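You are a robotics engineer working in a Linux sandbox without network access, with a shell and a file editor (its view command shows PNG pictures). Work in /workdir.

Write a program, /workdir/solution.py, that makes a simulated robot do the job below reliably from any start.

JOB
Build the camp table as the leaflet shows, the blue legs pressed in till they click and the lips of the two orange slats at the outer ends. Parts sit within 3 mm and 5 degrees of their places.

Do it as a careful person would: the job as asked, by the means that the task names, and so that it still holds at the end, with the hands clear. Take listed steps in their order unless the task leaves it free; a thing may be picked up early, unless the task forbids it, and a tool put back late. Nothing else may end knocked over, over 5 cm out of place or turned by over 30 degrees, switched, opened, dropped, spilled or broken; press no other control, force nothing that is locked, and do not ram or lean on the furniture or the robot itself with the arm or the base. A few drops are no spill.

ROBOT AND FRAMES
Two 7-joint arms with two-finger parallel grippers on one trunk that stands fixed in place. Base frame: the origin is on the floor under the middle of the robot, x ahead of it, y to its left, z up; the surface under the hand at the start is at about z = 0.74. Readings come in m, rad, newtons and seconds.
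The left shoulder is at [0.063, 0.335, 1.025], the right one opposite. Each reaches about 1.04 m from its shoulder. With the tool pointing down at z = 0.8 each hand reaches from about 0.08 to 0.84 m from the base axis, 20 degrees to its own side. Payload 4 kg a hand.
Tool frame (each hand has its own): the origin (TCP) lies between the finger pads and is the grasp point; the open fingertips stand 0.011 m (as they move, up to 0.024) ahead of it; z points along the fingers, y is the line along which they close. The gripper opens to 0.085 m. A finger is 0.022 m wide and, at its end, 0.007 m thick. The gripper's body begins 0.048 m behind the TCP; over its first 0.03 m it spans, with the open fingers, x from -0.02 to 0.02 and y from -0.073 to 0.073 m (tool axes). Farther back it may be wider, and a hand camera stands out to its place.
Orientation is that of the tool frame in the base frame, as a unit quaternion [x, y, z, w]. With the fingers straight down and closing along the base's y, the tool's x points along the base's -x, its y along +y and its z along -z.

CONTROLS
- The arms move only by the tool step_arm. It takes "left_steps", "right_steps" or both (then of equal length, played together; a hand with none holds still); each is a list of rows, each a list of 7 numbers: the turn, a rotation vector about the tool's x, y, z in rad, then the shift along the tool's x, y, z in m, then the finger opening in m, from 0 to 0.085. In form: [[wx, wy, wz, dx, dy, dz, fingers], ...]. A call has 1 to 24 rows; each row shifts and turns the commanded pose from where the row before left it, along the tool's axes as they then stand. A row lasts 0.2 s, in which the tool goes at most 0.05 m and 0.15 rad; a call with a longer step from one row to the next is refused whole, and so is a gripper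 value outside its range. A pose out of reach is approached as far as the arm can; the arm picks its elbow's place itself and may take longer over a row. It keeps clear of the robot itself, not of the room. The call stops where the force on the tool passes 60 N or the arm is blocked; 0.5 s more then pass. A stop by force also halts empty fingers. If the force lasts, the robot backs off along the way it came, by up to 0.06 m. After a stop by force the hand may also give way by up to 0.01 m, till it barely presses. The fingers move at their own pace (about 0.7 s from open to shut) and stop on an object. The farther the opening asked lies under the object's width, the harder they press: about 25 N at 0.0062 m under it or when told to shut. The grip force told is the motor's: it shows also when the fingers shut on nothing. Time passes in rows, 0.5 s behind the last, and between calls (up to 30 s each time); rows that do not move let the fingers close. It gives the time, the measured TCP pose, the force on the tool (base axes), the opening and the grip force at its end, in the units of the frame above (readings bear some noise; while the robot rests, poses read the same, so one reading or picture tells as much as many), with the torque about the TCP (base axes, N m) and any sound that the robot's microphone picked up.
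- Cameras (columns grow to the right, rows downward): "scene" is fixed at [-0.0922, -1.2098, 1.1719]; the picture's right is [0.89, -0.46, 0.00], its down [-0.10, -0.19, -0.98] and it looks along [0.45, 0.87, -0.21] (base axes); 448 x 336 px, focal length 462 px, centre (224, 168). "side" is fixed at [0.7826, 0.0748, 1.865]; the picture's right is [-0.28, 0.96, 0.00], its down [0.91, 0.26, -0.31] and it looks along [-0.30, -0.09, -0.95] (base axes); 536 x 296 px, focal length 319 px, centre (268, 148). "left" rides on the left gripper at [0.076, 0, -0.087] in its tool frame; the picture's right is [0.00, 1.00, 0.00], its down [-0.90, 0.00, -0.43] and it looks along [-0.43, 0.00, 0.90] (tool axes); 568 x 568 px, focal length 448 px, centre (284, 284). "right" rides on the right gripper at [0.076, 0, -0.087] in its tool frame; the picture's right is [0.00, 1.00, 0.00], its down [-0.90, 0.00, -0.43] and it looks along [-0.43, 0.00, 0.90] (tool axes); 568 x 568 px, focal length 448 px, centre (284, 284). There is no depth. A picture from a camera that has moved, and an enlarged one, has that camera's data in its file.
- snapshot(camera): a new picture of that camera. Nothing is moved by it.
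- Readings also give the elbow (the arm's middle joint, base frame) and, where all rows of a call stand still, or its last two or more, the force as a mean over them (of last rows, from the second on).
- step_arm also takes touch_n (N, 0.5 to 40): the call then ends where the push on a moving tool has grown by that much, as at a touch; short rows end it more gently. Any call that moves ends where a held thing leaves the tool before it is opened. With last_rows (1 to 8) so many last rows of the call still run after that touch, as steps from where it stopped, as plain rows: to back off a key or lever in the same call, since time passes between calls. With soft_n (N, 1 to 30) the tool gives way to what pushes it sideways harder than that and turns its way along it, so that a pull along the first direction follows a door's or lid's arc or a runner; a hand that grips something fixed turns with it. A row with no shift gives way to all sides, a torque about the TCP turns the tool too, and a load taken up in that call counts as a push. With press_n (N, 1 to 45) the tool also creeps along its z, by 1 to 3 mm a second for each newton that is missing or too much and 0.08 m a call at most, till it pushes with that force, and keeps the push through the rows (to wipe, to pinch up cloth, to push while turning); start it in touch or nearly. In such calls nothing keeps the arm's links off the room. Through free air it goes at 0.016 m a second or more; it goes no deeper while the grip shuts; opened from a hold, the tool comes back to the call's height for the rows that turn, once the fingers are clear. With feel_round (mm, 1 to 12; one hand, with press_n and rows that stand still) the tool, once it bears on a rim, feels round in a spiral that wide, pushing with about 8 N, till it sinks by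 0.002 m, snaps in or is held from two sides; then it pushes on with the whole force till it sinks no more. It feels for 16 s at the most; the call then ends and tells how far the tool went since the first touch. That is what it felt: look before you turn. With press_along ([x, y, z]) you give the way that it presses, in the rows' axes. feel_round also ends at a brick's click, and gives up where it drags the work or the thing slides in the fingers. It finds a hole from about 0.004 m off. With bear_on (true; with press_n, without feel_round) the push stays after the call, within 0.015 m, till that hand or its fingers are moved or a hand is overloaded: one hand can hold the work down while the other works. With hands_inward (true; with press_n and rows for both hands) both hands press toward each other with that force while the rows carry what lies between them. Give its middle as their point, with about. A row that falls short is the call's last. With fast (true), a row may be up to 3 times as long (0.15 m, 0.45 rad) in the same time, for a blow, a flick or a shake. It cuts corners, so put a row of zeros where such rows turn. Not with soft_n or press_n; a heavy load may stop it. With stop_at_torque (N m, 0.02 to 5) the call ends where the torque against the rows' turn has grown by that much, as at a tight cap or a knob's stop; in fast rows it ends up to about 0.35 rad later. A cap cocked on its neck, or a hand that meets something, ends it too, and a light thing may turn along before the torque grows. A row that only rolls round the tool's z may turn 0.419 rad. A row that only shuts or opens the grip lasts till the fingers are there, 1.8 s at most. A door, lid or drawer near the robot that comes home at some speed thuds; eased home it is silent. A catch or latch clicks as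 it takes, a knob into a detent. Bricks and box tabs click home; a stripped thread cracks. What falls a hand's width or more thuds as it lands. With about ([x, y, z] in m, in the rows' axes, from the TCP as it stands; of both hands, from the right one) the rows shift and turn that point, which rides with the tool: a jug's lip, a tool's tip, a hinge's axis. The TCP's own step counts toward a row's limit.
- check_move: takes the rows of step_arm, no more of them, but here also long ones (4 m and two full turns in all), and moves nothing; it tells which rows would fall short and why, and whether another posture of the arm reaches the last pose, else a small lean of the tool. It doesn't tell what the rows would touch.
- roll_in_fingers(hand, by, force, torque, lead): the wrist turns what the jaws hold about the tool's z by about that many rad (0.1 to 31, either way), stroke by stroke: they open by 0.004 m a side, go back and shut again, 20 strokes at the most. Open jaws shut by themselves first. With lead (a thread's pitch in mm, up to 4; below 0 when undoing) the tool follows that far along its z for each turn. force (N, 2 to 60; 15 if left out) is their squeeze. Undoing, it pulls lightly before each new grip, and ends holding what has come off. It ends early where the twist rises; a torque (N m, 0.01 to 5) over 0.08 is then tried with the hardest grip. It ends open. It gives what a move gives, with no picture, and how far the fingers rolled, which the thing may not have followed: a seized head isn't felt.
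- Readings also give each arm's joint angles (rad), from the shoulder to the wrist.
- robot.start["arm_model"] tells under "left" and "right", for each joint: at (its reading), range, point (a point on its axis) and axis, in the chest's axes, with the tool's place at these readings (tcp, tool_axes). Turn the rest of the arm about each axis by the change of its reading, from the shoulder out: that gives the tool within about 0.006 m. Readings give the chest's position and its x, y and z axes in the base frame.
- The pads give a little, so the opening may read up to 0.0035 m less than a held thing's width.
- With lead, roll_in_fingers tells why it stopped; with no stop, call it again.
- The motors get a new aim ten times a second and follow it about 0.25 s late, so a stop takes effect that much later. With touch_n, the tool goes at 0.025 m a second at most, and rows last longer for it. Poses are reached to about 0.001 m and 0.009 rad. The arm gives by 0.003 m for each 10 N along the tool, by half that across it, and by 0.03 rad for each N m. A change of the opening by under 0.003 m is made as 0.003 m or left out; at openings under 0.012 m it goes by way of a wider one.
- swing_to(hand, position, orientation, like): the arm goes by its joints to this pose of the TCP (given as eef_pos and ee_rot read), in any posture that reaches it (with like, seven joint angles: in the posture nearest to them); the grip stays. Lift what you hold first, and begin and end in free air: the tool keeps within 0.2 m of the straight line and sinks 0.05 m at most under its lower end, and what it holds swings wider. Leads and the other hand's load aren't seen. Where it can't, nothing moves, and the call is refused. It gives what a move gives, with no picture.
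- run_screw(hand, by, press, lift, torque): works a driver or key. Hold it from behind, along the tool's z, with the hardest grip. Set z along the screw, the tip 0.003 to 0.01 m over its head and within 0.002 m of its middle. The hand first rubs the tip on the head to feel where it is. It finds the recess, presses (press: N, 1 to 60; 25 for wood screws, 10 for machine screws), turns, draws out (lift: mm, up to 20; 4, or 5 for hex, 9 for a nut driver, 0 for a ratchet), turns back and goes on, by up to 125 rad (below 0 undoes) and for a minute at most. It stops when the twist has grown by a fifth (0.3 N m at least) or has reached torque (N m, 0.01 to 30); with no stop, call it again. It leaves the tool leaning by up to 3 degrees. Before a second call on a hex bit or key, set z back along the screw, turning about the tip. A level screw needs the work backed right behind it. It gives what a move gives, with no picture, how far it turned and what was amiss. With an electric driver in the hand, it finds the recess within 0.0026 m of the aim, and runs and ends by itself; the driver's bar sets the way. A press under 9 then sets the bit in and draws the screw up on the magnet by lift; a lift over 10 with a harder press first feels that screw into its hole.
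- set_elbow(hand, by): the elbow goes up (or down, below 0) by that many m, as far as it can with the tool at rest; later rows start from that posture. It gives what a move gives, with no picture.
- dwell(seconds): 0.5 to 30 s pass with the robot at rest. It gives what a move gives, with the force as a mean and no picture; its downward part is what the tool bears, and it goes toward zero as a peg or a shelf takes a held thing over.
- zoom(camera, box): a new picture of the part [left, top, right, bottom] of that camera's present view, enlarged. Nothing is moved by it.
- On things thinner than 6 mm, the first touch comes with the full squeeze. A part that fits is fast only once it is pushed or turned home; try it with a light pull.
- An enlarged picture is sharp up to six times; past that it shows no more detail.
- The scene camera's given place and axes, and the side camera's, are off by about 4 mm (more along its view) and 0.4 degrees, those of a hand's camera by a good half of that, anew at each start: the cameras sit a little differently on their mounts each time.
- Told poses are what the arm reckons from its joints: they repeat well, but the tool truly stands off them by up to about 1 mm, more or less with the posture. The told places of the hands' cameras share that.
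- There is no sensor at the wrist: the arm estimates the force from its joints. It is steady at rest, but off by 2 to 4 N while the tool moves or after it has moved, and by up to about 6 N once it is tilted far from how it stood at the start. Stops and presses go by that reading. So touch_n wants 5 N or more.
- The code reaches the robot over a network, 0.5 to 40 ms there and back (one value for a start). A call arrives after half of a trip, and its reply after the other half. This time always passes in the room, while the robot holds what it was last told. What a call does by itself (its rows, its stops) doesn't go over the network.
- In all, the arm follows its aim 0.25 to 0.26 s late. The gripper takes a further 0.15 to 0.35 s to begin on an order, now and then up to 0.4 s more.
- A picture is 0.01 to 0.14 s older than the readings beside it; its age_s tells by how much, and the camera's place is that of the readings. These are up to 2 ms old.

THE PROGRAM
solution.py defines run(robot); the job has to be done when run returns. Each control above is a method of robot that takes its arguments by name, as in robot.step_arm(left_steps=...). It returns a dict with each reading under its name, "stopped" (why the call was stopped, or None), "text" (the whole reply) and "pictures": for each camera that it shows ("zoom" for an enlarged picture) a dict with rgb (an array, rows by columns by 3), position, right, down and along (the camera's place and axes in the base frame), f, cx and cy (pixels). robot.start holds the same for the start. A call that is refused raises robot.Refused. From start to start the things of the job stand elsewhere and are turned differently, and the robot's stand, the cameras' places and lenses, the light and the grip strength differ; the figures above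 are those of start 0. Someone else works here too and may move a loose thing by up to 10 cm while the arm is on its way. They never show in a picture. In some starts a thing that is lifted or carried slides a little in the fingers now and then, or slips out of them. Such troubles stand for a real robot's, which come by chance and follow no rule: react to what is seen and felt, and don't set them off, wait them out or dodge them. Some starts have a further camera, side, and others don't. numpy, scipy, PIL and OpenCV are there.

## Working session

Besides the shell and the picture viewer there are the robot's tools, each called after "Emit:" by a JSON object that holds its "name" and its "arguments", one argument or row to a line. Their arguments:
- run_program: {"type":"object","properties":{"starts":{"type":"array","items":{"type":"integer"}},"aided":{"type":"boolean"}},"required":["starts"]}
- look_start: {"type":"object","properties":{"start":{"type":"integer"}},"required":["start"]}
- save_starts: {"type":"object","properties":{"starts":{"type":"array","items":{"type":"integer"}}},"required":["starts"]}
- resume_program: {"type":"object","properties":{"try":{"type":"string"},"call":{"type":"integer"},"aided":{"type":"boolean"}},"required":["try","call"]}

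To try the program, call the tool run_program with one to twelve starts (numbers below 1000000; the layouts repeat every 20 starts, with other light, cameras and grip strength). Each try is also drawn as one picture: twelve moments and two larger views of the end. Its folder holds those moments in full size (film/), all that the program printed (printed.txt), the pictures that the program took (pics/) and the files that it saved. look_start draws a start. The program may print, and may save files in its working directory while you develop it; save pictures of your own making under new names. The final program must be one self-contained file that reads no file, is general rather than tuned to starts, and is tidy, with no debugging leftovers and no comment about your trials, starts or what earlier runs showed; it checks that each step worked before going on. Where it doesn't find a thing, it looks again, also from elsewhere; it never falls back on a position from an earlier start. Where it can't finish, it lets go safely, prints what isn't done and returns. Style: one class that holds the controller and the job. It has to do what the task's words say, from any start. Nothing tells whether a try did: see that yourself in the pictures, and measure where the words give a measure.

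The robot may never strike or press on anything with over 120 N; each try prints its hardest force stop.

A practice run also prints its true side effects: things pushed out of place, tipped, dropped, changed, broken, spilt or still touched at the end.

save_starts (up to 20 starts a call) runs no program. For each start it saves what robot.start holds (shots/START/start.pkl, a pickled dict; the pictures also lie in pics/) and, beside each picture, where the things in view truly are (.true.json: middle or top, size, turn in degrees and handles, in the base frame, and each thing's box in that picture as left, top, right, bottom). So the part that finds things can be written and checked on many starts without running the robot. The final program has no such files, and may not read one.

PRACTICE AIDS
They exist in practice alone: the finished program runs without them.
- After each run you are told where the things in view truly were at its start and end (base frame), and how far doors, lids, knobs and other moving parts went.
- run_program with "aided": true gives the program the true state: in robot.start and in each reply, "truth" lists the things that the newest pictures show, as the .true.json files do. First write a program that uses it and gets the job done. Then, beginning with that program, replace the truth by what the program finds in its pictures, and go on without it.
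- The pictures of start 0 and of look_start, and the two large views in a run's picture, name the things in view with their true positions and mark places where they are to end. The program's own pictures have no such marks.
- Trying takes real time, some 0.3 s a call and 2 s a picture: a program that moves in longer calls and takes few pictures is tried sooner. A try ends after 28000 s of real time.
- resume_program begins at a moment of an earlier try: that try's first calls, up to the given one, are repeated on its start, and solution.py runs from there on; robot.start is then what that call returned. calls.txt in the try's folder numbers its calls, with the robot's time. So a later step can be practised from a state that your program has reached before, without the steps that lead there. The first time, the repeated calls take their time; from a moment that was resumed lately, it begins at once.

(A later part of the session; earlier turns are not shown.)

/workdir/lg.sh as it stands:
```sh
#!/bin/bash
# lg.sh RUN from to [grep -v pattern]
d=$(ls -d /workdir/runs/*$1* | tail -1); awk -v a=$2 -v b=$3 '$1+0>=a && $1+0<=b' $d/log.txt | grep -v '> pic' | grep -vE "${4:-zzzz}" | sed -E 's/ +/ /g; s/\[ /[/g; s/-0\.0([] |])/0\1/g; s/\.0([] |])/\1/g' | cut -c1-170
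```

Emit:
{"name": "run_program", "arguments": {
  "starts": [103,123,120,121,124,125,127,128]
}}

```text
start 103: the program ran to its end; ended at 1183 s after 883 calls; force stops 0; side effects: none; picture: runs/024_start103/film.png
truly, at the start (base frame, m): table spine middle [0.534, 0.044, 0.767], turned 35.0 degrees; black table skid middle [0.823, 0.437, 0.761], turned -101.0 degrees; pegged table rail middle [0.695, 0.099, 0.77], turned -91.0 degrees; black table skid middle [0.83, -0.196, 0.76], turned -120.0 degrees; pegged table rail middle [0.787, 0.038, 0.749], turned 91.0 degrees; bamboo slat middle [0.565, 0.506, 0.769], turned -91.0 degrees; bamboo slat middle [0.564, 0.438, 0.769], turned -91.0 degrees; bamboo slat middle [0.563, 0.37, 0.769], turned -91.0 degrees; bamboo slat middle [0.558, -0.08, 0.769], turned -91.0 degrees; bamboo slat middle [0.557, -0.148, 0.769], turned -91.0 degrees; orange edge slat middle [0.563, 0.302, 0.773], turned -91.0 degrees; orange edge slat middle [0.556, -0.216, 0.773], turned -91.0 degrees; blue table leg middle [0.47, -0.288, 0.813], turned -91.0 degrees; blue table leg middle [0.525, -0.289, 0.813], turned -91.0 degrees; blue table leg middle [0.58, -0.289, 0.813], turned -91.0 degrees; blue table leg middle [0.635, -0.29, 0.813], turned -91.0 degrees
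truly, at the end (base frame, m): table spine middle [0.538, 0.112, 0.767], turned 89.0 degrees; black table skid middle [0.536, 0.005, 0.767], turned -91.0 degrees; pegged table rail middle [0.468, 0.11, 0.854], turned -91.0 degrees; black table skid middle [0.539, 0.217, 0.767], turned -88.0 degrees; pegged table rail middle [0.607, 0.105, 0.863], turned 89.0 degrees; bamboo slat middle [0.536, 0.023, 0.865], turned -92.0 degrees; bamboo slat middle [0.538, 0.19, 0.872], turned -92.0 degrees; bamboo slat middle [0.537, 0.148, 0.87], turned -92.0 degrees; bamboo slat middle [0.536, 0.106, 0.868], turned -92.0 degrees; bamboo slat middle [0.536, 0.065, 0.867], turned -92.0 degrees; orange edge slat middle [0.69, 0.258, 0.765], turned 30.0 degrees; orange edge slat middle [0.556, -0.216, 0.773], turned -91.0 degrees; blue table leg middle [0.609, 0.22, 0.808], turned -59.0 degrees; blue table leg middle [0.466, 0.005, 0.808], turned -62.0 degrees; blue table leg middle [0.469, 0.215, 0.808], turned -29.0 degrees; slat rest middle [0.564, 0.404, 0.759], turned -91.0 degrees
setback: the rail can't be taken where it lies
setback: the bamboo left the left hand
setback: the orange left the left hand
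setback: the frame is no longer where it was
setback: the bamboo does not sit in its place
setback: the bamboo does not sit in its place
setback: the bamboo does not sit in its place
not done: bamboo, orange

start 123: the program ran to its end; ended at 1835 s after 1245 calls; force stops 0; side effects: none; picture: runs/024_start123/film.png
truly, at the start (base frame, m): table spine middle [0.534, 0.044, 0.767], turned 35.0 degrees; black table skid middle [0.823, 0.437, 0.761], turned -101.0 degrees; pegged table rail middle [0.695, 0.099, 0.77], turned -91.0 degrees; black table skid middle [0.83, -0.196, 0.76], turned -120.0 degrees; pegged table rail middle [0.787, 0.038, 0.749], turned 91.0 degrees; bamboo slat middle [0.565, 0.506, 0.769], turned -91.0 degrees; bamboo slat middle [0.564, 0.438, 0.769], turned -91.0 degrees; bamboo slat middle [0.563, 0.37, 0.769], turned -91.0 degrees; bamboo slat middle [0.558, -0.08, 0.769], turned -91.0 degrees; bamboo slat middle [0.557, -0.148, 0.769], turned -91.0 degrees; orange edge slat middle [0.563, 0.302, 0.773], turned -91.0 degrees; orange edge slat middle [0.556, -0.216, 0.773], turned -91.0 degrees; blue table leg middle [0.47, -0.288, 0.813], turned -91.0 degrees; blue table leg middle [0.525, -0.289, 0.813], turned -91.0 degrees; blue table leg middle [0.58, -0.289, 0.813], turned -91.0 degrees; blue table leg middle [0.635, -0.29, 0.813], turned -91.0 degrees
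truly, at the end (base frame, m): table spine middle [0.535, 0.112, 0.767], turned 90.0 degrees; black table skid middle [0.535, 0.007, 0.767], turned -90.0 degrees; pegged table rail middle [0.466, 0.112, 0.854], turned -90.0 degrees; black table skid middle [0.536, 0.217, 0.767], turned -90.0 degrees; pegged table rail middle [0.606, 0.112, 0.854], turned 90.0 degrees; bamboo slat middle [0.537, 0.196, 0.863], turned -90.0 degrees; bamboo slat middle [0.536, 0.154, 0.863], turned -90.0 degrees; bamboo slat middle [0.535, 0.028, 0.863], turned 90.0 degrees; bamboo slat middle [0.535, 0.113, 0.863], turned -90.0 degrees; bamboo slat middle [0.536, 0.07, 0.863], turned -90.0 degrees; orange edge slat middle [0.536, -0.014, 0.868], turned -90.0 degrees; orange edge slat middle [0.536, 0.239, 0.868], turned 90.0 degrees; blue table leg middle [0.606, 0.217, 0.808], turned -59.0 degrees; blue table leg middle [0.465, 0.007, 0.808], turned -61.0 degrees; blue table leg middle [0.605, 0.007, 0.808], turned -61.0 degrees; blue table leg middle [0.466, 0.217, 0.808], turned -30.0 degrees
setback: the skid left the right hand
setback: the skid is no longer where it was
setback: the skid left the left hand
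setback: the rail left the left hand
setback: the rail left the right hand
setback: the rail left the left hand
setback: the rail left the right hand
setback: the bamboo left the left hand
setback: no loose bamboo is found
setback: no loose orange is found
the table is built

start 120: the program ran to its end; ended at 1179 s after 887 calls; force stops 0; side effects: none; picture: runs/024_start120/film.png
truly, at the start (base frame, m): table spine middle [0.408, 0.043, 0.767], turned -36.0 degrees; black table skid middle [0.699, 0.263, 0.76], turned -78.0 degrees; pegged table rail middle [0.561, -0.023, 0.77], turned -94.0 degrees; black table skid middle [0.641, -0.294, 0.764], turned 48.0 degrees; pegged table rail middle [0.618, -0.018, 0.77], turned -88.0 degrees; bamboo slat middle [0.418, 0.395, 0.769], turned -90.0 degrees; bamboo slat middle [0.418, 0.327, 0.769], turned -90.0 degrees; bamboo slat middle [0.418, 0.259, 0.769], turned -90.0 degrees; bamboo slat middle [0.418, -0.191, 0.769], turned -90.0 degrees; bamboo slat middle [0.418, -0.259, 0.769], turned -90.0 degrees; orange edge slat middle [0.418, 0.191, 0.773], turned -90.0 degrees; orange edge slat middle [0.418, -0.327, 0.773], turned -90.0 degrees; blue table leg middle [0.333, -0.4, 0.813], turned -90.0 degrees; blue table leg middle [0.388, -0.4, 0.813], turned -90.0 degrees; blue table leg middle [0.443, -0.4, 0.813], turned -90.0 degrees; blue table leg middle [0.498, -0.4, 0.813], turned -90.0 degrees
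truly, at the end (base frame, m): table spine middle [0.421, -0.01, 0.767], turned -90.0 degrees; black table skid middle [0.42, -0.116, 0.767], turned -91.0 degrees; pegged table rail middle [0.351, -0.009, 0.854], turned -91.0 degrees; black table skid middle [0.422, 0.095, 0.767], turned 89.0 degrees; pegged table rail middle [0.492, -0.011, 0.854], turned -90.0 degrees; bamboo slat middle [0.421, -0.052, 0.863], turned -91.0 degrees; bamboo slat middle [0.422, 0.073, 0.863], turned -91.0 degrees; bamboo slat middle [0.421, 0.031, 0.863], turned 89.0 degrees; bamboo slat middle [0.42, -0.094, 0.863], turned -91.0 degrees; bamboo slat middle [0.422, -0.01, 0.863], turned -91.0 degrees; orange edge slat middle [0.423, 0.116, 0.868], turned 89.0 degrees; orange edge slat middle [0.42, -0.136, 0.868], turned -91.0 degrees; blue table leg middle [0.35, -0.114, 0.808], turned -164.0 degrees; blue table leg middle [0.352, 0.096, 0.808], turned -10.0 degrees; blue table leg middle [0.492, 0.094, 0.808], turned -32.0 degrees; blue table leg middle [0.49, -0.117, 0.808], turned 125.0 degrees
setback: the spine is no longer where it was
setback: the leg left the right hand
setback: the leg left the right hand
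setback: the rail left the right hand
setback: the bamboo left the right hand
setback: the bamboo left the left hand
the table is built

start 121: the program ran to its end; ended at 1156 s after 895 calls; force stops 0; side effects: none; picture: runs/024_start121/film.png
truly, at the start (base frame, m): table spine middle [0.542, -0.038, 0.767], turned -47.0 degrees; black table skid middle [0.768, 0.396, 0.767], turned 87.0 degrees; pegged table rail middle [0.699, 0.006, 0.77], turned -90.0 degrees; black table skid middle [0.804, -0.368, 0.762], turned -100.0 degrees; pegged table rail middle [0.749, 0.006, 0.77], turned -90.0 degrees; bamboo slat middle [0.566, 0.412, 0.769], turned -90.0 degrees; bamboo slat middle [0.566, 0.344, 0.769], turned -90.0 degrees; bamboo slat middle [0.566, 0.276, 0.769], turned -90.0 degrees; bamboo slat middle [0.563, -0.174, 0.769], turned -90.0 degrees; bamboo slat middle [0.562, -0.242, 0.769], turned -90.0 degrees; orange edge slat middle [0.565, 0.208, 0.773], turned -90.0 degrees; orange edge slat middle [0.562, -0.31, 0.773], turned -90.0 degrees; blue table leg middle [0.477, -0.383, 0.813], turned -90.0 degrees; blue table leg middle [0.532, -0.383, 0.813], turned -90.0 degrees; blue table leg middle [0.587, -0.383, 0.813], turned -90.0 degrees; blue table leg middle [0.642, -0.384, 0.813], turned -90.0 degrees
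truly, at the end (base frame, m): table spine middle [0.54, 0.018, 0.767], turned -91.0 degrees; black table skid middle [0.541, 0.123, 0.767], turned 92.0 degrees; pegged table rail middle [0.47, 0.015, 0.854], turned 89.0 degrees; black table skid middle [0.539, -0.089, 0.767], turned -91.0 degrees; pegged table rail middle [0.61, 0.012, 0.863], turned -91.0 degrees; bamboo slat middle [0.539, -0.071, 0.865], turned -92.0 degrees; bamboo slat middle [0.541, 0.097, 0.872], turned -92.0 degrees; bamboo slat middle [0.54, 0.055, 0.87], turned -91.0 degrees; bamboo slat middle [0.539, 0.013, 0.868], turned -92.0 degrees; bamboo slat middle [0.539, -0.029, 0.867], turned -92.0 degrees; orange edge slat middle [0.692, 0.165, 0.765], turned -150.0 degrees; orange edge slat middle [0.562, -0.31, 0.773], turned -90.0 degrees; blue table leg middle [0.469, -0.089, 0.808], turned -61.0 degrees; blue table leg middle [0.609, -0.091, 0.808], turned -61.0 degrees; blue table leg middle [0.471, 0.121, 0.808], turned -28.0 degrees; blue table leg middle [0.611, 0.126, 0.808], turned -59.0 degrees
setback: the bamboo left the right hand
setback: the bamboo left the left hand
setback: the bamboo left the left hand
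setback: the orange left the left hand
setback: the frame is no longer where it was
setback: the bamboo does not sit in its place
setback: the bamboo does not sit in its place
setback: the bamboo does not sit in its place
not done: bamboo, orange

start 124: the program ran to its end; ended at 947 s after 732 calls; force stops 0; side effects: none; picture: runs/024_start124/film.png
truly, at the start (base frame, m): table spine middle [0.487, -0.141, 0.767], turned -160.0 degrees; black table skid middle [0.722, 0.339, 0.767], turned -102.0 degrees; pegged table rail middle [0.66, -0.072, 0.77], turned -90.0 degrees; black table skid middle [0.753, -0.462, 0.763], turned -54.0 degrees; pegged table rail middle [0.71, -0.072, 0.77], turned -90.0 degrees; bamboo slat middle [0.527, 0.333, 0.769], turned -90.0 degrees; bamboo slat middle [0.527, 0.265, 0.769], turned -90.0 degrees; bamboo slat middle [0.526, 0.197, 0.769], turned -90.0 degrees; bamboo slat middle [0.525, -0.253, 0.769], turned -90.0 degrees; bamboo slat middle [0.525, -0.321, 0.769], turned -90.0 degrees; orange edge slat middle [0.526, 0.129, 0.773], turned -90.0 degrees; orange edge slat middle [0.524, -0.389, 0.773], turned -90.0 degrees; blue table leg middle [0.439, -0.461, 0.813], turned -90.0 degrees; blue table leg middle [0.494, -0.461, 0.813], turned -90.0 degrees; blue table leg middle [0.549, -0.462, 0.813], turned -90.0 degrees; blue table leg middle [0.604, -0.462, 0.813], turned -90.0 degrees
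truly, at the end (base frame, m): table spine middle [0.507, -0.06, 0.767], turned -93.0 degrees; black table skid middle [0.512, 0.047, 0.767], turned 88.0 degrees; pegged table rail middle [0.66, -0.072, 0.77], turned -90.0 degrees; black table skid middle [0.501, -0.165, 0.767], turned 88.0 degrees; pegged table rail middle [0.71, -0.072, 0.77], turned -90.0 degrees; bamboo slat middle [0.527, 0.333, 0.769], turned -90.0 degrees; bamboo slat middle [0.527, 0.265, 0.769], turned -90.0 degrees; bamboo slat middle [0.526, 0.197, 0.769], turned -90.0 degrees; bamboo slat middle [0.525, -0.253, 0.769], turned -90.0 degrees; bamboo slat middle [0.525, -0.321, 0.769], turned -90.0 degrees; orange edge slat middle [0.526, 0.129, 0.773], turned -90.0 degrees; orange edge slat middle [0.524, -0.389, 0.773], turned -90.0 degrees; blue table leg middle [0.433, -0.457, 0.813], turned -88.0 degrees; blue table leg middle [0.488, -0.458, 0.813], turned -91.0 degrees; blue table leg middle [0.543, -0.459, 0.813], turned -91.0 degrees; blue table leg middle [0.598, -0.46, 0.813], turned -92.0 degrees
setback: the skid left the left hand
setback: the leg does not go in
setback: the leg does not go in
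setback: the leg does not go in
setback: the leg does not go in
setback: the leg does not go in
not done: leg, rail, bamboo, orange

start 125: the program ran to its end; ended at 1355 s after 996 calls; force stops 0; side effects: none; picture: runs/024_start125/film.png
truly, at the start (base frame, m): table spine middle [0.443, 0.098, 0.767], turned -122.0 degrees; black table skid middle [0.686, 0.357, 0.765], turned 112.0 degrees; pegged table rail middle [0.603, 0.09, 0.77], turned -90.0 degrees; black table skid middle [0.72, -0.241, 0.752], turned 15.0 degrees; pegged table rail middle [0.653, 0.09, 0.77], turned -90.0 degrees; bamboo slat middle [0.468, 0.495, 0.769], turned -90.0 degrees; bamboo slat middle [0.468, 0.427, 0.769], turned -90.0 degrees; bamboo slat middle [0.468, 0.359, 0.769], turned -90.0 degrees; bamboo slat middle [0.468, -0.091, 0.769], turned -90.0 degrees; bamboo slat middle [0.468, -0.159, 0.769], turned -90.0 degrees; orange edge slat middle [0.468, 0.291, 0.773], turned -90.0 degrees; orange edge slat middle [0.468, -0.227, 0.773], turned -90.0 degrees; blue table leg middle [0.383, -0.3, 0.813], turned -90.0 degrees; blue table leg middle [0.438, -0.3, 0.813], turned -90.0 degrees; blue table leg middle [0.493, -0.3, 0.813], turned -90.0 degrees; blue table leg middle [0.548, -0.3, 0.813], turned -90.0 degrees
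truly, at the end (base frame, m): table spine middle [0.451, 0.1, 0.767], turned -89.0 degrees; black table skid middle [0.45, 0.205, 0.767], turned 91.0 degrees; pegged table rail middle [0.381, 0.099, 0.854], turned -89.0 degrees; black table skid middle [0.452, -0.005, 0.767], turned 91.0 degrees; pegged table rail middle [0.521, 0.101, 0.854], turned -89.0 degrees; bamboo slat middle [0.452, 0.016, 0.863], turned -89.0 degrees; bamboo slat middle [0.449, 0.183, 0.863], turned -89.0 degrees; bamboo slat middle [0.45, 0.142, 0.863], turned -90.0 degrees; bamboo slat middle [0.451, 0.1, 0.863], turned -89.0 degrees; bamboo slat middle [0.452, 0.058, 0.863], turned -90.0 degrees; orange edge slat middle [0.45, 0.226, 0.868], turned 91.0 degrees; orange edge slat middle [0.453, -0.026, 0.868], turned -90.0 degrees; blue table leg middle [0.382, -0.006, 0.808], turned -73.0 degrees; blue table leg middle [0.522, -0.004, 0.808], turned -59.0 degrees; blue table leg middle [0.38, 0.204, 0.808], turned -29.0 degrees; blue table leg middle [0.52, 0.206, 0.808], turned 0.0 degrees
setback: the rail left the left hand
setback: the bamboo left the left hand
setback: the bamboo does not go in
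setback: the bamboo met something on its way down
setback: the left hand missed the orange
setback: the orange left the left hand
setback: the orange left the left hand
the table is built

start 127: the program ran to its end; ended at 1164 s after 852 calls; force stops 0; side effects: none; picture: runs/024_start127/film.png
truly, at the start (base frame, m): table spine middle [0.354, -0.017, 0.767], turned 142.0 degrees; black table skid middle [0.606, 0.423, 0.767], turned 162.0 degrees; pegged table rail middle [0.543, 0.019, 0.77], turned -92.0 degrees; black table skid middle [0.646, -0.264, 0.762], turned 84.0 degrees; pegged table rail middle [0.593, 0.018, 0.77], turned -92.0 degrees; bamboo slat middle [0.42, 0.428, 0.769], turned -92.0 degrees; bamboo slat middle [0.418, 0.36, 0.769], turned -92.0 degrees; bamboo slat middle [0.416, 0.292, 0.769], turned -92.0 degrees; bamboo slat middle [0.403, -0.158, 0.769], turned -92.0 degrees; bamboo slat middle [0.401, -0.226, 0.769], turned -92.0 degrees; orange edge slat middle [0.414, 0.224, 0.773], turned -92.0 degrees; orange edge slat middle [0.399, -0.294, 0.773], turned -92.0 degrees; blue table leg middle [0.312, -0.364, 0.813], turned -92.0 degrees; blue table leg middle [0.367, -0.366, 0.813], turned -92.0 degrees; blue table leg middle [0.422, -0.368, 0.813], turned -92.0 degrees; blue table leg middle [0.477, -0.369, 0.813], turned -92.0 degrees
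truly, at the end (base frame, m): table spine middle [0.409, 0.032, 0.767], turned 88.0 degrees; black table skid middle [0.405, -0.073, 0.767], turned 87.0 degrees; pegged table rail middle [0.339, 0.035, 0.854], turned -92.0 degrees; black table skid middle [0.413, 0.137, 0.767], turned 87.0 degrees; pegged table rail middle [0.479, 0.028, 0.854], turned -92.0 degrees; bamboo slat middle [0.412, 0.116, 0.863], turned -93.0 degrees; bamboo slat middle [0.416, 0.232, 0.781], turned -92.0 degrees; bamboo slat middle [0.411, 0.073, 0.863], turned -93.0 degrees; bamboo slat middle [0.409, 0.032, 0.863], turned -93.0 degrees; bamboo slat middle [0.408, -0.01, 0.863], turned -93.0 degrees; orange edge slat middle [0.414, 0.224, 0.773], turned -92.0 degrees; orange edge slat middle [0.399, -0.294, 0.773], turned -92.0 degrees; blue table leg middle [0.335, -0.07, 0.808], turned -35.0 degrees; blue table leg middle [0.475, -0.077, 0.808], turned -74.0 degrees; blue table leg middle [0.343, 0.14, 0.808], turned -35.0 degrees; blue table leg middle [0.483, 0.134, 0.808], turned -35.0 degrees
setback: the spine is no longer where it was
setback: the bamboo left the right hand
setback: the bamboo left the left hand
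setback: the bamboo left the left hand
setback: the bamboo can't be taken where it lies
setback: the bamboo can't be taken where it lies
setback: the left hand did not get through
setback: the left hand did not get through
setback: the bamboo can't be taken where it lies
not done: bamboo, orange

start 128: the program ran to its end; ended at 1114 s after 831 calls; force stops 0; side effects: table slat was dropped, not set down; table slat was dropped, not set down; table slat was dropped, not set down; picture: runs/024_start128/film.png
truly, at the start (base frame, m): table spine middle [0.359, -0.017, 0.767], turned -92.0 degrees; black table skid middle [0.541, 0.327, 0.767], turned -28.0 degrees; pegged table rail middle [0.504, -0.057, 0.77], turned -90.0 degrees; black table skid middle [0.607, -0.412, 0.763], turned -95.0 degrees; pegged table rail middle [0.539, -0.045, 0.77], turned 89.0 degrees; bamboo slat middle [0.366, 0.347, 0.769], turned -90.0 degrees; bamboo slat middle [0.366, 0.279, 0.769], turned -90.0 degrees; bamboo slat middle [0.367, 0.211, 0.769], turned -90.0 degrees; bamboo slat middle [0.37, -0.239, 0.769], turned -90.0 degrees; bamboo slat middle [0.37, -0.307, 0.769], turned -90.0 degrees; orange edge slat middle [0.367, 0.143, 0.773], turned -90.0 degrees; orange edge slat middle [0.371, -0.375, 0.773], turned -90.0 degrees; blue table leg middle [0.286, -0.448, 0.813], turned -90.0 degrees; blue table leg middle [0.341, -0.448, 0.813], turned -90.0 degrees; blue table leg middle [0.396, -0.448, 0.813], turned -90.0 degrees; blue table leg middle [0.451, -0.447, 0.813], turned -90.0 degrees
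truly, at the end (base frame, m): table spine middle [0.372, -0.048, 0.767], turned -90.0 degrees; black table skid middle [0.373, -0.153, 0.767], turned -90.0 degrees; pegged table rail middle [0.442, -0.048, 0.854], turned -90.0 degrees; black table skid middle [0.371, 0.057, 0.767], turned -90.0 degrees; pegged table rail middle [0.302, -0.049, 0.854], turned 91.0 degrees; bamboo slat middle [0.372, -0.132, 0.863], turned -89.0 degrees; bamboo slat middle [0.371, 0.035, 0.863], turned -89.0 degrees; bamboo slat middle [0.372, -0.006, 0.863], turned -89.0 degrees; bamboo slat middle [0.372, -0.048, 0.863], turned -90.0 degrees; bamboo slat middle [0.373, -0.091, 0.863], turned -89.0 degrees; orange edge slat middle [0.371, 0.077, 0.868], turned 91.0 degrees; orange edge slat middle [0.374, -0.174, 0.868], turned -90.0 degrees; blue table leg middle [0.303, -0.154, 0.808], turned -29.0 degrees; blue table leg middle [0.443, -0.153, 0.808], turned -29.0 degrees; blue table leg middle [0.441, 0.057, 0.808], turned 4.0 degrees; blue table leg middle [0.301, 0.056, 0.808], turned 3.0 degrees
setback: the bamboo left the right hand
setback: the bamboo left the left hand
setback: the bamboo left the left hand
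setback: the bamboo left the left hand
setback: the orange left the right hand
setback: the orange left the right hand
the table is built
```

```bash
cd /workdir; ./lg.sh 024_start121 0 9999 | grep -E ' fill |SETB|square' | cut -c1-70 | head -14; ./lg.sh 024_start121 78 170 'sfit|weight|take|let_go|insert|line_up' | grep -vE ' > .* w (8[45]|60|38)' | cut -c1-140
```

```text
 34 fill (spine,0) t=127 clock=51
 58 fill (skid,1) t=145 clock=106
 93 fill (skid,-1) t=172 clock=144
 129 fill (leg,(1,1)) t=198 clock=184
 156 fill (leg,(1,-1)) t=216 clock=216
 185 fill (leg,(-1,1)) t=235 clock=249
 211 fill (leg,(-1,-1)) t=253 clock=281
 247 fill (rail,-1) t=280 clock=319
 260 square_up 
 330 fill (rail,1) t=347 clock=424
 378 fill (bamboo,0) t=386 clock=478
 392 SETBACK the bamboo left the right hand
 418 fill (bamboo,0) t=441 clock=523
 454 fill (bamboo,1) t=472 clock=578
 79 fit skid v1 [538.4 151 767.5|-0.1 0.1 -0.8] d [0.4 0. 0.7] 0.4 n332 s0.44 
 79 fit spine v2 [537.5 16.8 767.5|0 0 89.9] d [0.1 -0.8 -0. ] 0.1 n364 s0.44 
 79 fit spine v2 [537.5 16.8 767.5|0 0 89.9] d [0. 0. -0.] 0 n364 s0.44 
 80 > l 1 [505.1 150.7 782.4|-179.8 0.1 -0.3] F [2. 0.5 1.6] w 18 q7 -0.49 
 82 fit skid v1 [537.4 149.9 767.8|-0.2 0 -0.7] d [0. 0. 0.1] 0.1 n333 s0.44 
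 82 fit spine v2 [537.4 16.7 767.5|0 0 90] d [-0. -0.1 0. ] 0.1 n366 s0.40 
 82 fit spine v2 [537.4 16.7 767.5|0 0 90] d [-0. 0. 0.] 0 n366 s0.40 
 82 feed left [-3.3 -1000. -0. ] 0.013 0.017 
 83 > l 5 [505.2 137.7 782.6|-179.8 0.3 -0.5] F [1.2 1.7 6.7] w 18 q7 -0.51 
 84 > l 5 [504.9 120.4 782.6|-179.8 0.3 -0.5] F [-0.4 2. 4. ] w 18 q7 -0.54 
 84 feed = True
 85 > l 1 [505 120.4 782.6|-179.8 0.3 -0.5] F [-1. 1.2 4.3] w 18 q7 -0.54 
 86 > l 1 [505.1 120.6 783.7|-179.8 0.3 -0.5] F [1.1 0.4 -0.7] w 28 q7 -0.54 
 87 > l 2 [505.2 121 821.5|-179.8 0.3 -0.5] F [0.9 0.1 -2.1] w 28 q7 -0.53 
 87 confirm left skid[537.5 120.1 767.7|-0.1 0.1 -0.8] (skid,1) 
 93 fit spine v2 [537.3 14.8 767.5|0 0 89.7] d [-0.1 -1.9 0. ] 0.3 n700 s0.51 
 93 fit spine v2 [537.3 14.8 767.5|0 0 89.7] d [-0. -0. 0.] 0 n700 s0.51 
 93 fit skid v2 [537.2 119.9 767.9|-0.5 -0.1 -0.3] d [-0.2 -0.3 0.2] 0.7 n811 s0.57 
 93 fill (skid,-1) t=172 clock=144
 97 fit skid v1 [803.3 -367.9 764.1|-2 7.9 -10.6] d [0.2 -0. 1.5] 0.3 n417 s0.75 
 100 fit skid v1 [803.3 -367.8 763.3|-1.6 7.2 -10.5] d [-0.1 0.1 -0.9] 0.9 n396 s0.76 
 100 fit skid v2 [803.3 -367.9 763.4|-1.6 7.2 -10.5] d [0.1 -0.1 0.1] 0.1 n804 s0.74 
 100 fit skid v2 [803.3 -367.9 763.4|-1.6 7.2 -10.5] d [0. 0. 0.] 0 n804 s0.74 
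 100 fit skid v2 [804 -367.5 764.9|84.4 5.2 -10.4] d [0.7 0.3 1.5] 4.5 n963 s0.40 
 100 fit skid v2 [803.8 -368.5 764.2|-89.6 5 -10.6] d [0.4 -0.7 0.8] 3.1 n963 s0.49 
 103 > r 1 [769.9 -361.7 784.3|178.6 -7.8 -10.1] F [0.4 1.1 -0.1] w 18 q7 -0.22 
 104 > r 3 [769.3 -361.7 814|178.6 -7.7 -10.1] F [-0.1 0.6 -1.7] w 18 q7 -0.21 
 105 > r 12 [499.7 -118.4 829.1|179.9 -14.8 -0.3] F [0.8 0.8 -1.2] w 18 q7 -0.78 
 106 > r 1 [499.7 -118.3 808.9|179.9 -14.8 -0.3] F [0.5 1.1 -0.3] w 18 q7 -0.79 
 108 fit skid v1 [536.1 -118.1 791.7|0.1 0.7 -0.3] d [0.3 0.1 -0.1] 0.5 n330 s0.63 
 108 fit spine+1 v1 [537 16.2 767.5|0 0 89.3] d [-0.4 1.4 -0. ] 0.4 n195 s0.52 
 108 fit spine v1 [537 16.2 767.5|0 0 89.3] d [0. 0. -0.] 0 n195 s0.52 
 109 > r 1 [498.1 -116.6 789.5|179.8 -15.4 -0.9] F [0.1 1.1 -1.4] w 18 q7 -0.83 
 110 > r 2 [498.6 -115.7 784.5|179.8 -15.4 -0.9] F [0.4 0.2 -0.1] w 18 q7 -0.84 in row 2 (right hand): the force on the tool changed by as m
 111 > r 1 [497.6 -116.6 784.6|179.8 -15.4 -0.9] F [-0.9 0.9 -0.3] w 22 q7 -0.84 
 112 > r 1 [497.7 -116.6 784.6|179.8 -15.4 -0.9] F [-0.6 1.1 -0.3] w 18 q7 -0.84 
 113 > r 1 [497.8 -116.5 784.6|179.8 -15.4 -0.9] F [-0.8 0.5 1.9] w 18 q7 -0.84 
 115 fit skid v1 [534.2 -116.8 767.8|0 0.2 -0.9] d [-0.1 -0.1 -0.1] 0.2 n337 s0.65 
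 115 fit spine+1 v2 [536.9 16.1 767.5|0 0 89.4] d [-0. -0.1 -0. ] 0 n367 s0.50 
 115 fit spine v2 [536.9 16.1 767.5|0 0 89.3] d [0. 0. -0.] 0 n366 s0.50 
 116 > r 1 [499.4 -116.5 784.7|179.8 -15.3 -1] F [1. 1.3 2.5] w 18 q7 -0.83 
 118 fit skid v1 [535.7 -117.6 767.8|0 0.2 -0.9] d [-0. -0. -0.] 0 n338 s0.65 
 118 fit spine+1 v2 [536.9 16 767.5|0 0 89.3] d [-0. -0.1 -0. ] 0 n366 s0.50 
 118 fit spine v2 [536.9 15.9 767.5|0 0 89.3] d [-0. -0.1 -0. ] 0 n366 s0.49 
 118 feed right [5.6 1000. 0. ] 0.013 0.017 
 119 > r 5 [499.4 -104.1 784.7|179.8 -15.3 -0.9] F [1.2 0. 3.5] w 18 q7 -0.85 
 120 > r 5 [499.9 -86.8 784.8|179.8 -15.3 -0.9] F [0.3 0.1 3.6] w 18 q7 -0.87 
 120 feed = True
 121 > r 1 [500 -86.8 784.8|179.9 -15.3 -0.9] F [-0.6 1.5 4.2] w 18 q7 -0.87 
 122 > r 1 [500.4 -87.9 783.5|179.8 -15.2 -0.9] F [0.5 1.3 -0.9] w 28 q7 -0.87 
 123 > r 2 [489.5 -86.9 822.7|179.9 -15.3 -0.9] F [0.7 1.6 -0.6] w 28 q7 -0.86 
 123 confirm right skid[536.5 -87.4 767.8|0 0.3 -0.9] (skid,-1) 
 129 fit spine+1 v2 [536.8 17.4 767.5|0 0 90.2] d [-0.1 1.5 -0. ] 0.8 n626 s0.56 
 129 fit spine v2 [536.8 17.4 767.5|0 0 90.2] d [-0. 0. -0.] 0 n623 s0.56 
 129 fit skid v2 [535.8 122.5 767.5|0 0 0.2] d [0. 0. 0.] 0 n0 s0.00 BAD
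 129 fit skid v2 [536.6 -87.8 768.1|-0.4 -0.4 -0.8] d [0.1 -0.4 0.3] 0.8 n822 s0.74 
 129 fill (leg,(1,1)) t=198 clock=184
 130 > r 9 [612 -383 961.3|-179.8 -12.4 -0.1] F [-0.8 0.5 -0.6] w 34 q7 0.13 
 132 fit leg v1 [641.2 -383.5 765.2|0.3 -0.1 0] d [-0.2 -0.1 -0.3] 0.1 n119 s0.63 
 133 > r 2 [624.8 -384.7 897.4|-179.8 -12.4 -0.1] F [0. 0.6 0.5] w 34 q7 0.13 
 135 fit leg v1 [641.2 -383.6 765|0.4 0 0] d [0. -0.1 -0.2] 0.1 n125 s0.63 
 135 fit leg v2 [641 -383.4 764.5|0.4 0 0] d [-0.2 0.1 -0.5] 0.1 n243 s0.62 
 136 > r 1 [626.9 -384.6 888.8|-179.8 -12.4 -0.1] F [1. 0.3 -0.3] w 34 q7 0.13 
 137 > r 7 [641.5 -383.8 823.2|-179.6 -12.2 0.3] F [1. 1.2 -0.9] w 34 q7 0.14 
 138 > r 1 [641.5 -383.9 823.4|-179.7 -12.3 0.3] F [0.6 0.8 -0.4] w 14 q7 0.14 
 139 > r 3 [641.6 -384.5 853.6|-179.6 -12.2 0.3] F [0.2 0.7 -0.6] w 14 q7 0.14 
 140 > r 15 [605.2 122.4 873.5|179.9 -12 30.2] F [-0.8 0.8 -0.9] w 14 q7 -0.22 
 141 > r 1 [605.1 122.1 869.7|179.9 -12.1 30.2] F [-0.1 1.4 -0.5] w 14 q7 -0.22 
 143 fit leg v1 [604.7 121.9 811.5|0.1 0.1 30.2] d [-0.9 -0.3 0.9] 0.2 n225 s0.52 
 143 fit spine+2 v1 [537.7 16.9 767.5|0 0 89.8] d [0.9 -0.4 -0. ] 0.4 n119 s0.72 
 143 fit skid v1 [537.4 122.1 767.5|0 0 -0.2] d [-0. 0. -0.] 0 n117 s0.73 
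 144 > r 1 [608.2 121.7 850.2|-179.9 -12.3 29.7] F [0. 0.9 -0.2] w 14 q7 -0.23 
 145 > r 1 [608.1 122 843.7|-179.9 -12.3 29.7] F [1.3 0.6 -0.6] w 14 q7 -0.23 
 147 fit leg v1 [607.7 121.5 785.9|0 0.1 29.8] d [0. -0.2 0.2] 0.2 n226 s0.57 
 147 fit spine+2 v2 [538.1 16.8 767.5|0 0 89.9] d [0.4 -0.2 -0. ] 0.2 n223 s0.68 
 147 fit skid v2 [537.4 122 767.5|0 0 -0.1] d [-0. 0.1 -0. ] 0.1 n210 s0.70 
 147 feed right [-0. -0. -1000.] 0.012 0.014 
 148 > r 5 [607.7 121.9 831.7|180 -12.1 29.7] F [0.7 0.9 -0.8] w 14 q7 -0.23 
 149 > r 4 [607.8 122 818.7|-179.9 -12.3 29.7] F [1.2 1.1 0.3] w 14 q7 -0.24 
 149 feed = True
 149 bear_down right 30 
 150 > r 1 [608.2 122.4 818.6|-179.9 -12.3 29.7] F [0.4 0.4 4.8] w 14 q7 -0.24 
 151 > r 1 [608.2 122.4 818.5|-179.8 -12.4 29.7] F [-0.2 -0.7 9.3] w 14 q7 -0.24 
 152 > r 1 [608.7 123 818.2|-179.9 -12.5 29.7] F [-1.9 -1.5 13.4] w 14 q7 -0.24 
 153 > r 1 [610.1 124.5 817.3|-179.9 -12.7 29.7] F [-1.8 -1.7 18. ] w 14 q7 -0.24 snap
 153 bear_down = True
 154 > r 2 [607.5 121.6 817.7|180 -12.2 29.7] F [0.4 1. -1. ] w 14 q7 -0.24 
 155 > r 1 [607.6 121.7 818.2|180 -12.2 29.7] F [0.1 1.8 -0.3] w 24.4 q7 -0.24 
 156 > r 4 [593.9 113.8 891.9|180 -12.2 29.7] F [0.8 1.6 -0.4] w 24.4 q7 -0.23 
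 156 fill (leg,(1,-1)) t=216 clock=216
 157 > r 15 [586.5 -384.2 965.4|-179.7 0 0.2] F [-0.4 1.5 -0.2] w 34.4 q7 0.14 
 159 fit leg v1 [585.9 -383.4 764.9|0.2 0.1 0] d [-0.1 -0.2 -0.7] 0.1 n191 s0.63 
 160 > r 2 [587.1 -383.8 899.4|-179.9 0.1 0.1] F [-0.2 1.3 0. ] w 34.4 q7 0.14 
 162 fit leg v1 [585.6 -383.4 764.5|0.1 -0.1 0] d [-0.4 0. -0.5] 0.2 n196 s0.63 
 162 fit leg v2 [585.5 -383.5 764.5|0 0.1 0] d [-0.1 -0.1 0. ] 0.2 n387 s0.62 
 163 > r 1 [585.3 -383.4 889.8|-179.9 0.1 0.1] F [1.3 0.8 0. ] w 34.4 q7 0.14 
 164 > r 7 [585.4 -383 822.8|-179.9 0.1 0.1] F [0.4 0.5 1.1] w 34.4 q7 0.14 
 165 > r 1 [585.5 -383.1 823|-179.9 0.1 0.1] F [0.2 0.4 1.3] w 14 q7 0.14 
 166 > r 3 [585 -383.2 853|-179.9 0.1 0.1] F [1.5 0.8 -0.3] w 14 q7 0.14 
 167 > r 15 [465.9 121.7 872.7|-179.9 0.1 59.9] F [-1.2 0.7 -0.3] w 14 q7 0.10 
 168 > r 1 [465.1 122.1 868.9|-179.8 0 59.7] F [0.4 0.4 0.2] w 14 q7 0.10 
 170 fit leg v1 [466.6 121.9 812.2|-0.2 -0.2 59.8] d [0.3 -0.1 1.4] 0.3 n221 s0.45 
 170 fit spine+3 v1 [538.3 16 767.5|0 0 89.6] d [0.2 -0.7 -0. ] 0.3 n850 s0.58 
 170 fit skid+1 v1 [538.6 121.2 767.5|0 0 -0.2] d [0.3 -0. 0. ] 0.3 n472 s0.54 
```

```bash
cd /workdir; ls; wc -l src/*.py; cat lg.sh; cat mk.sh; cat mkd.sh
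```

```text
dev.py
devdrop.py
devtail.py
dry.py
lg.sh
mk.sh
mkd.sh
mont.py
old
ov.py
pic.py
pics
q.sh
replay.py
runs
shots
solution.py
src
start0
t1.py
t2.py
t3.py
t_base.py
tmp
truth.py
vt.py
   339 src/a_geometry.py
   415 src/b_vision.py
   197 src/c_plan.py
   250 src/d1_moving.py
   120 src/d2_looking.py
   221 src/d3_finding.py
   242 src/d4_places.py
   182 src/d5_handling.py
   261 src/d6_job.py
  2227 total
#!/bin/bash
# lg.sh RUN from to [grep -v pattern]
d=$(ls -d /workdir/runs/*$1* | tail -1); awk -v a=$2 -v b=$3 '$1+0>=a && $1+0<=b' $d/log.txt | grep -v '> pic' | grep -vE "${4:-zzzz}" | sed -E 's/ +/ /g; s/\[ /[/g; s/-0\.0([] |])/0\1/g; s/\.0([] |])/\1/g' | cut -c1-170
#!/bin/bash
cd /workdir; cat src/*.py devtail.py > solution.py; [ -n "$1" ] && echo "$1" >> solution.py; python -c "import solution"
#!/bin/bash
cd /workdir; cat src/*.py devtail.py devdrop.py > solution.py; echo 'TableBuilder.PATIENCE = 4' >> solution.py; [ -n "$1" ] && echo "$1" >> solution.py; python -c "import solution"
```

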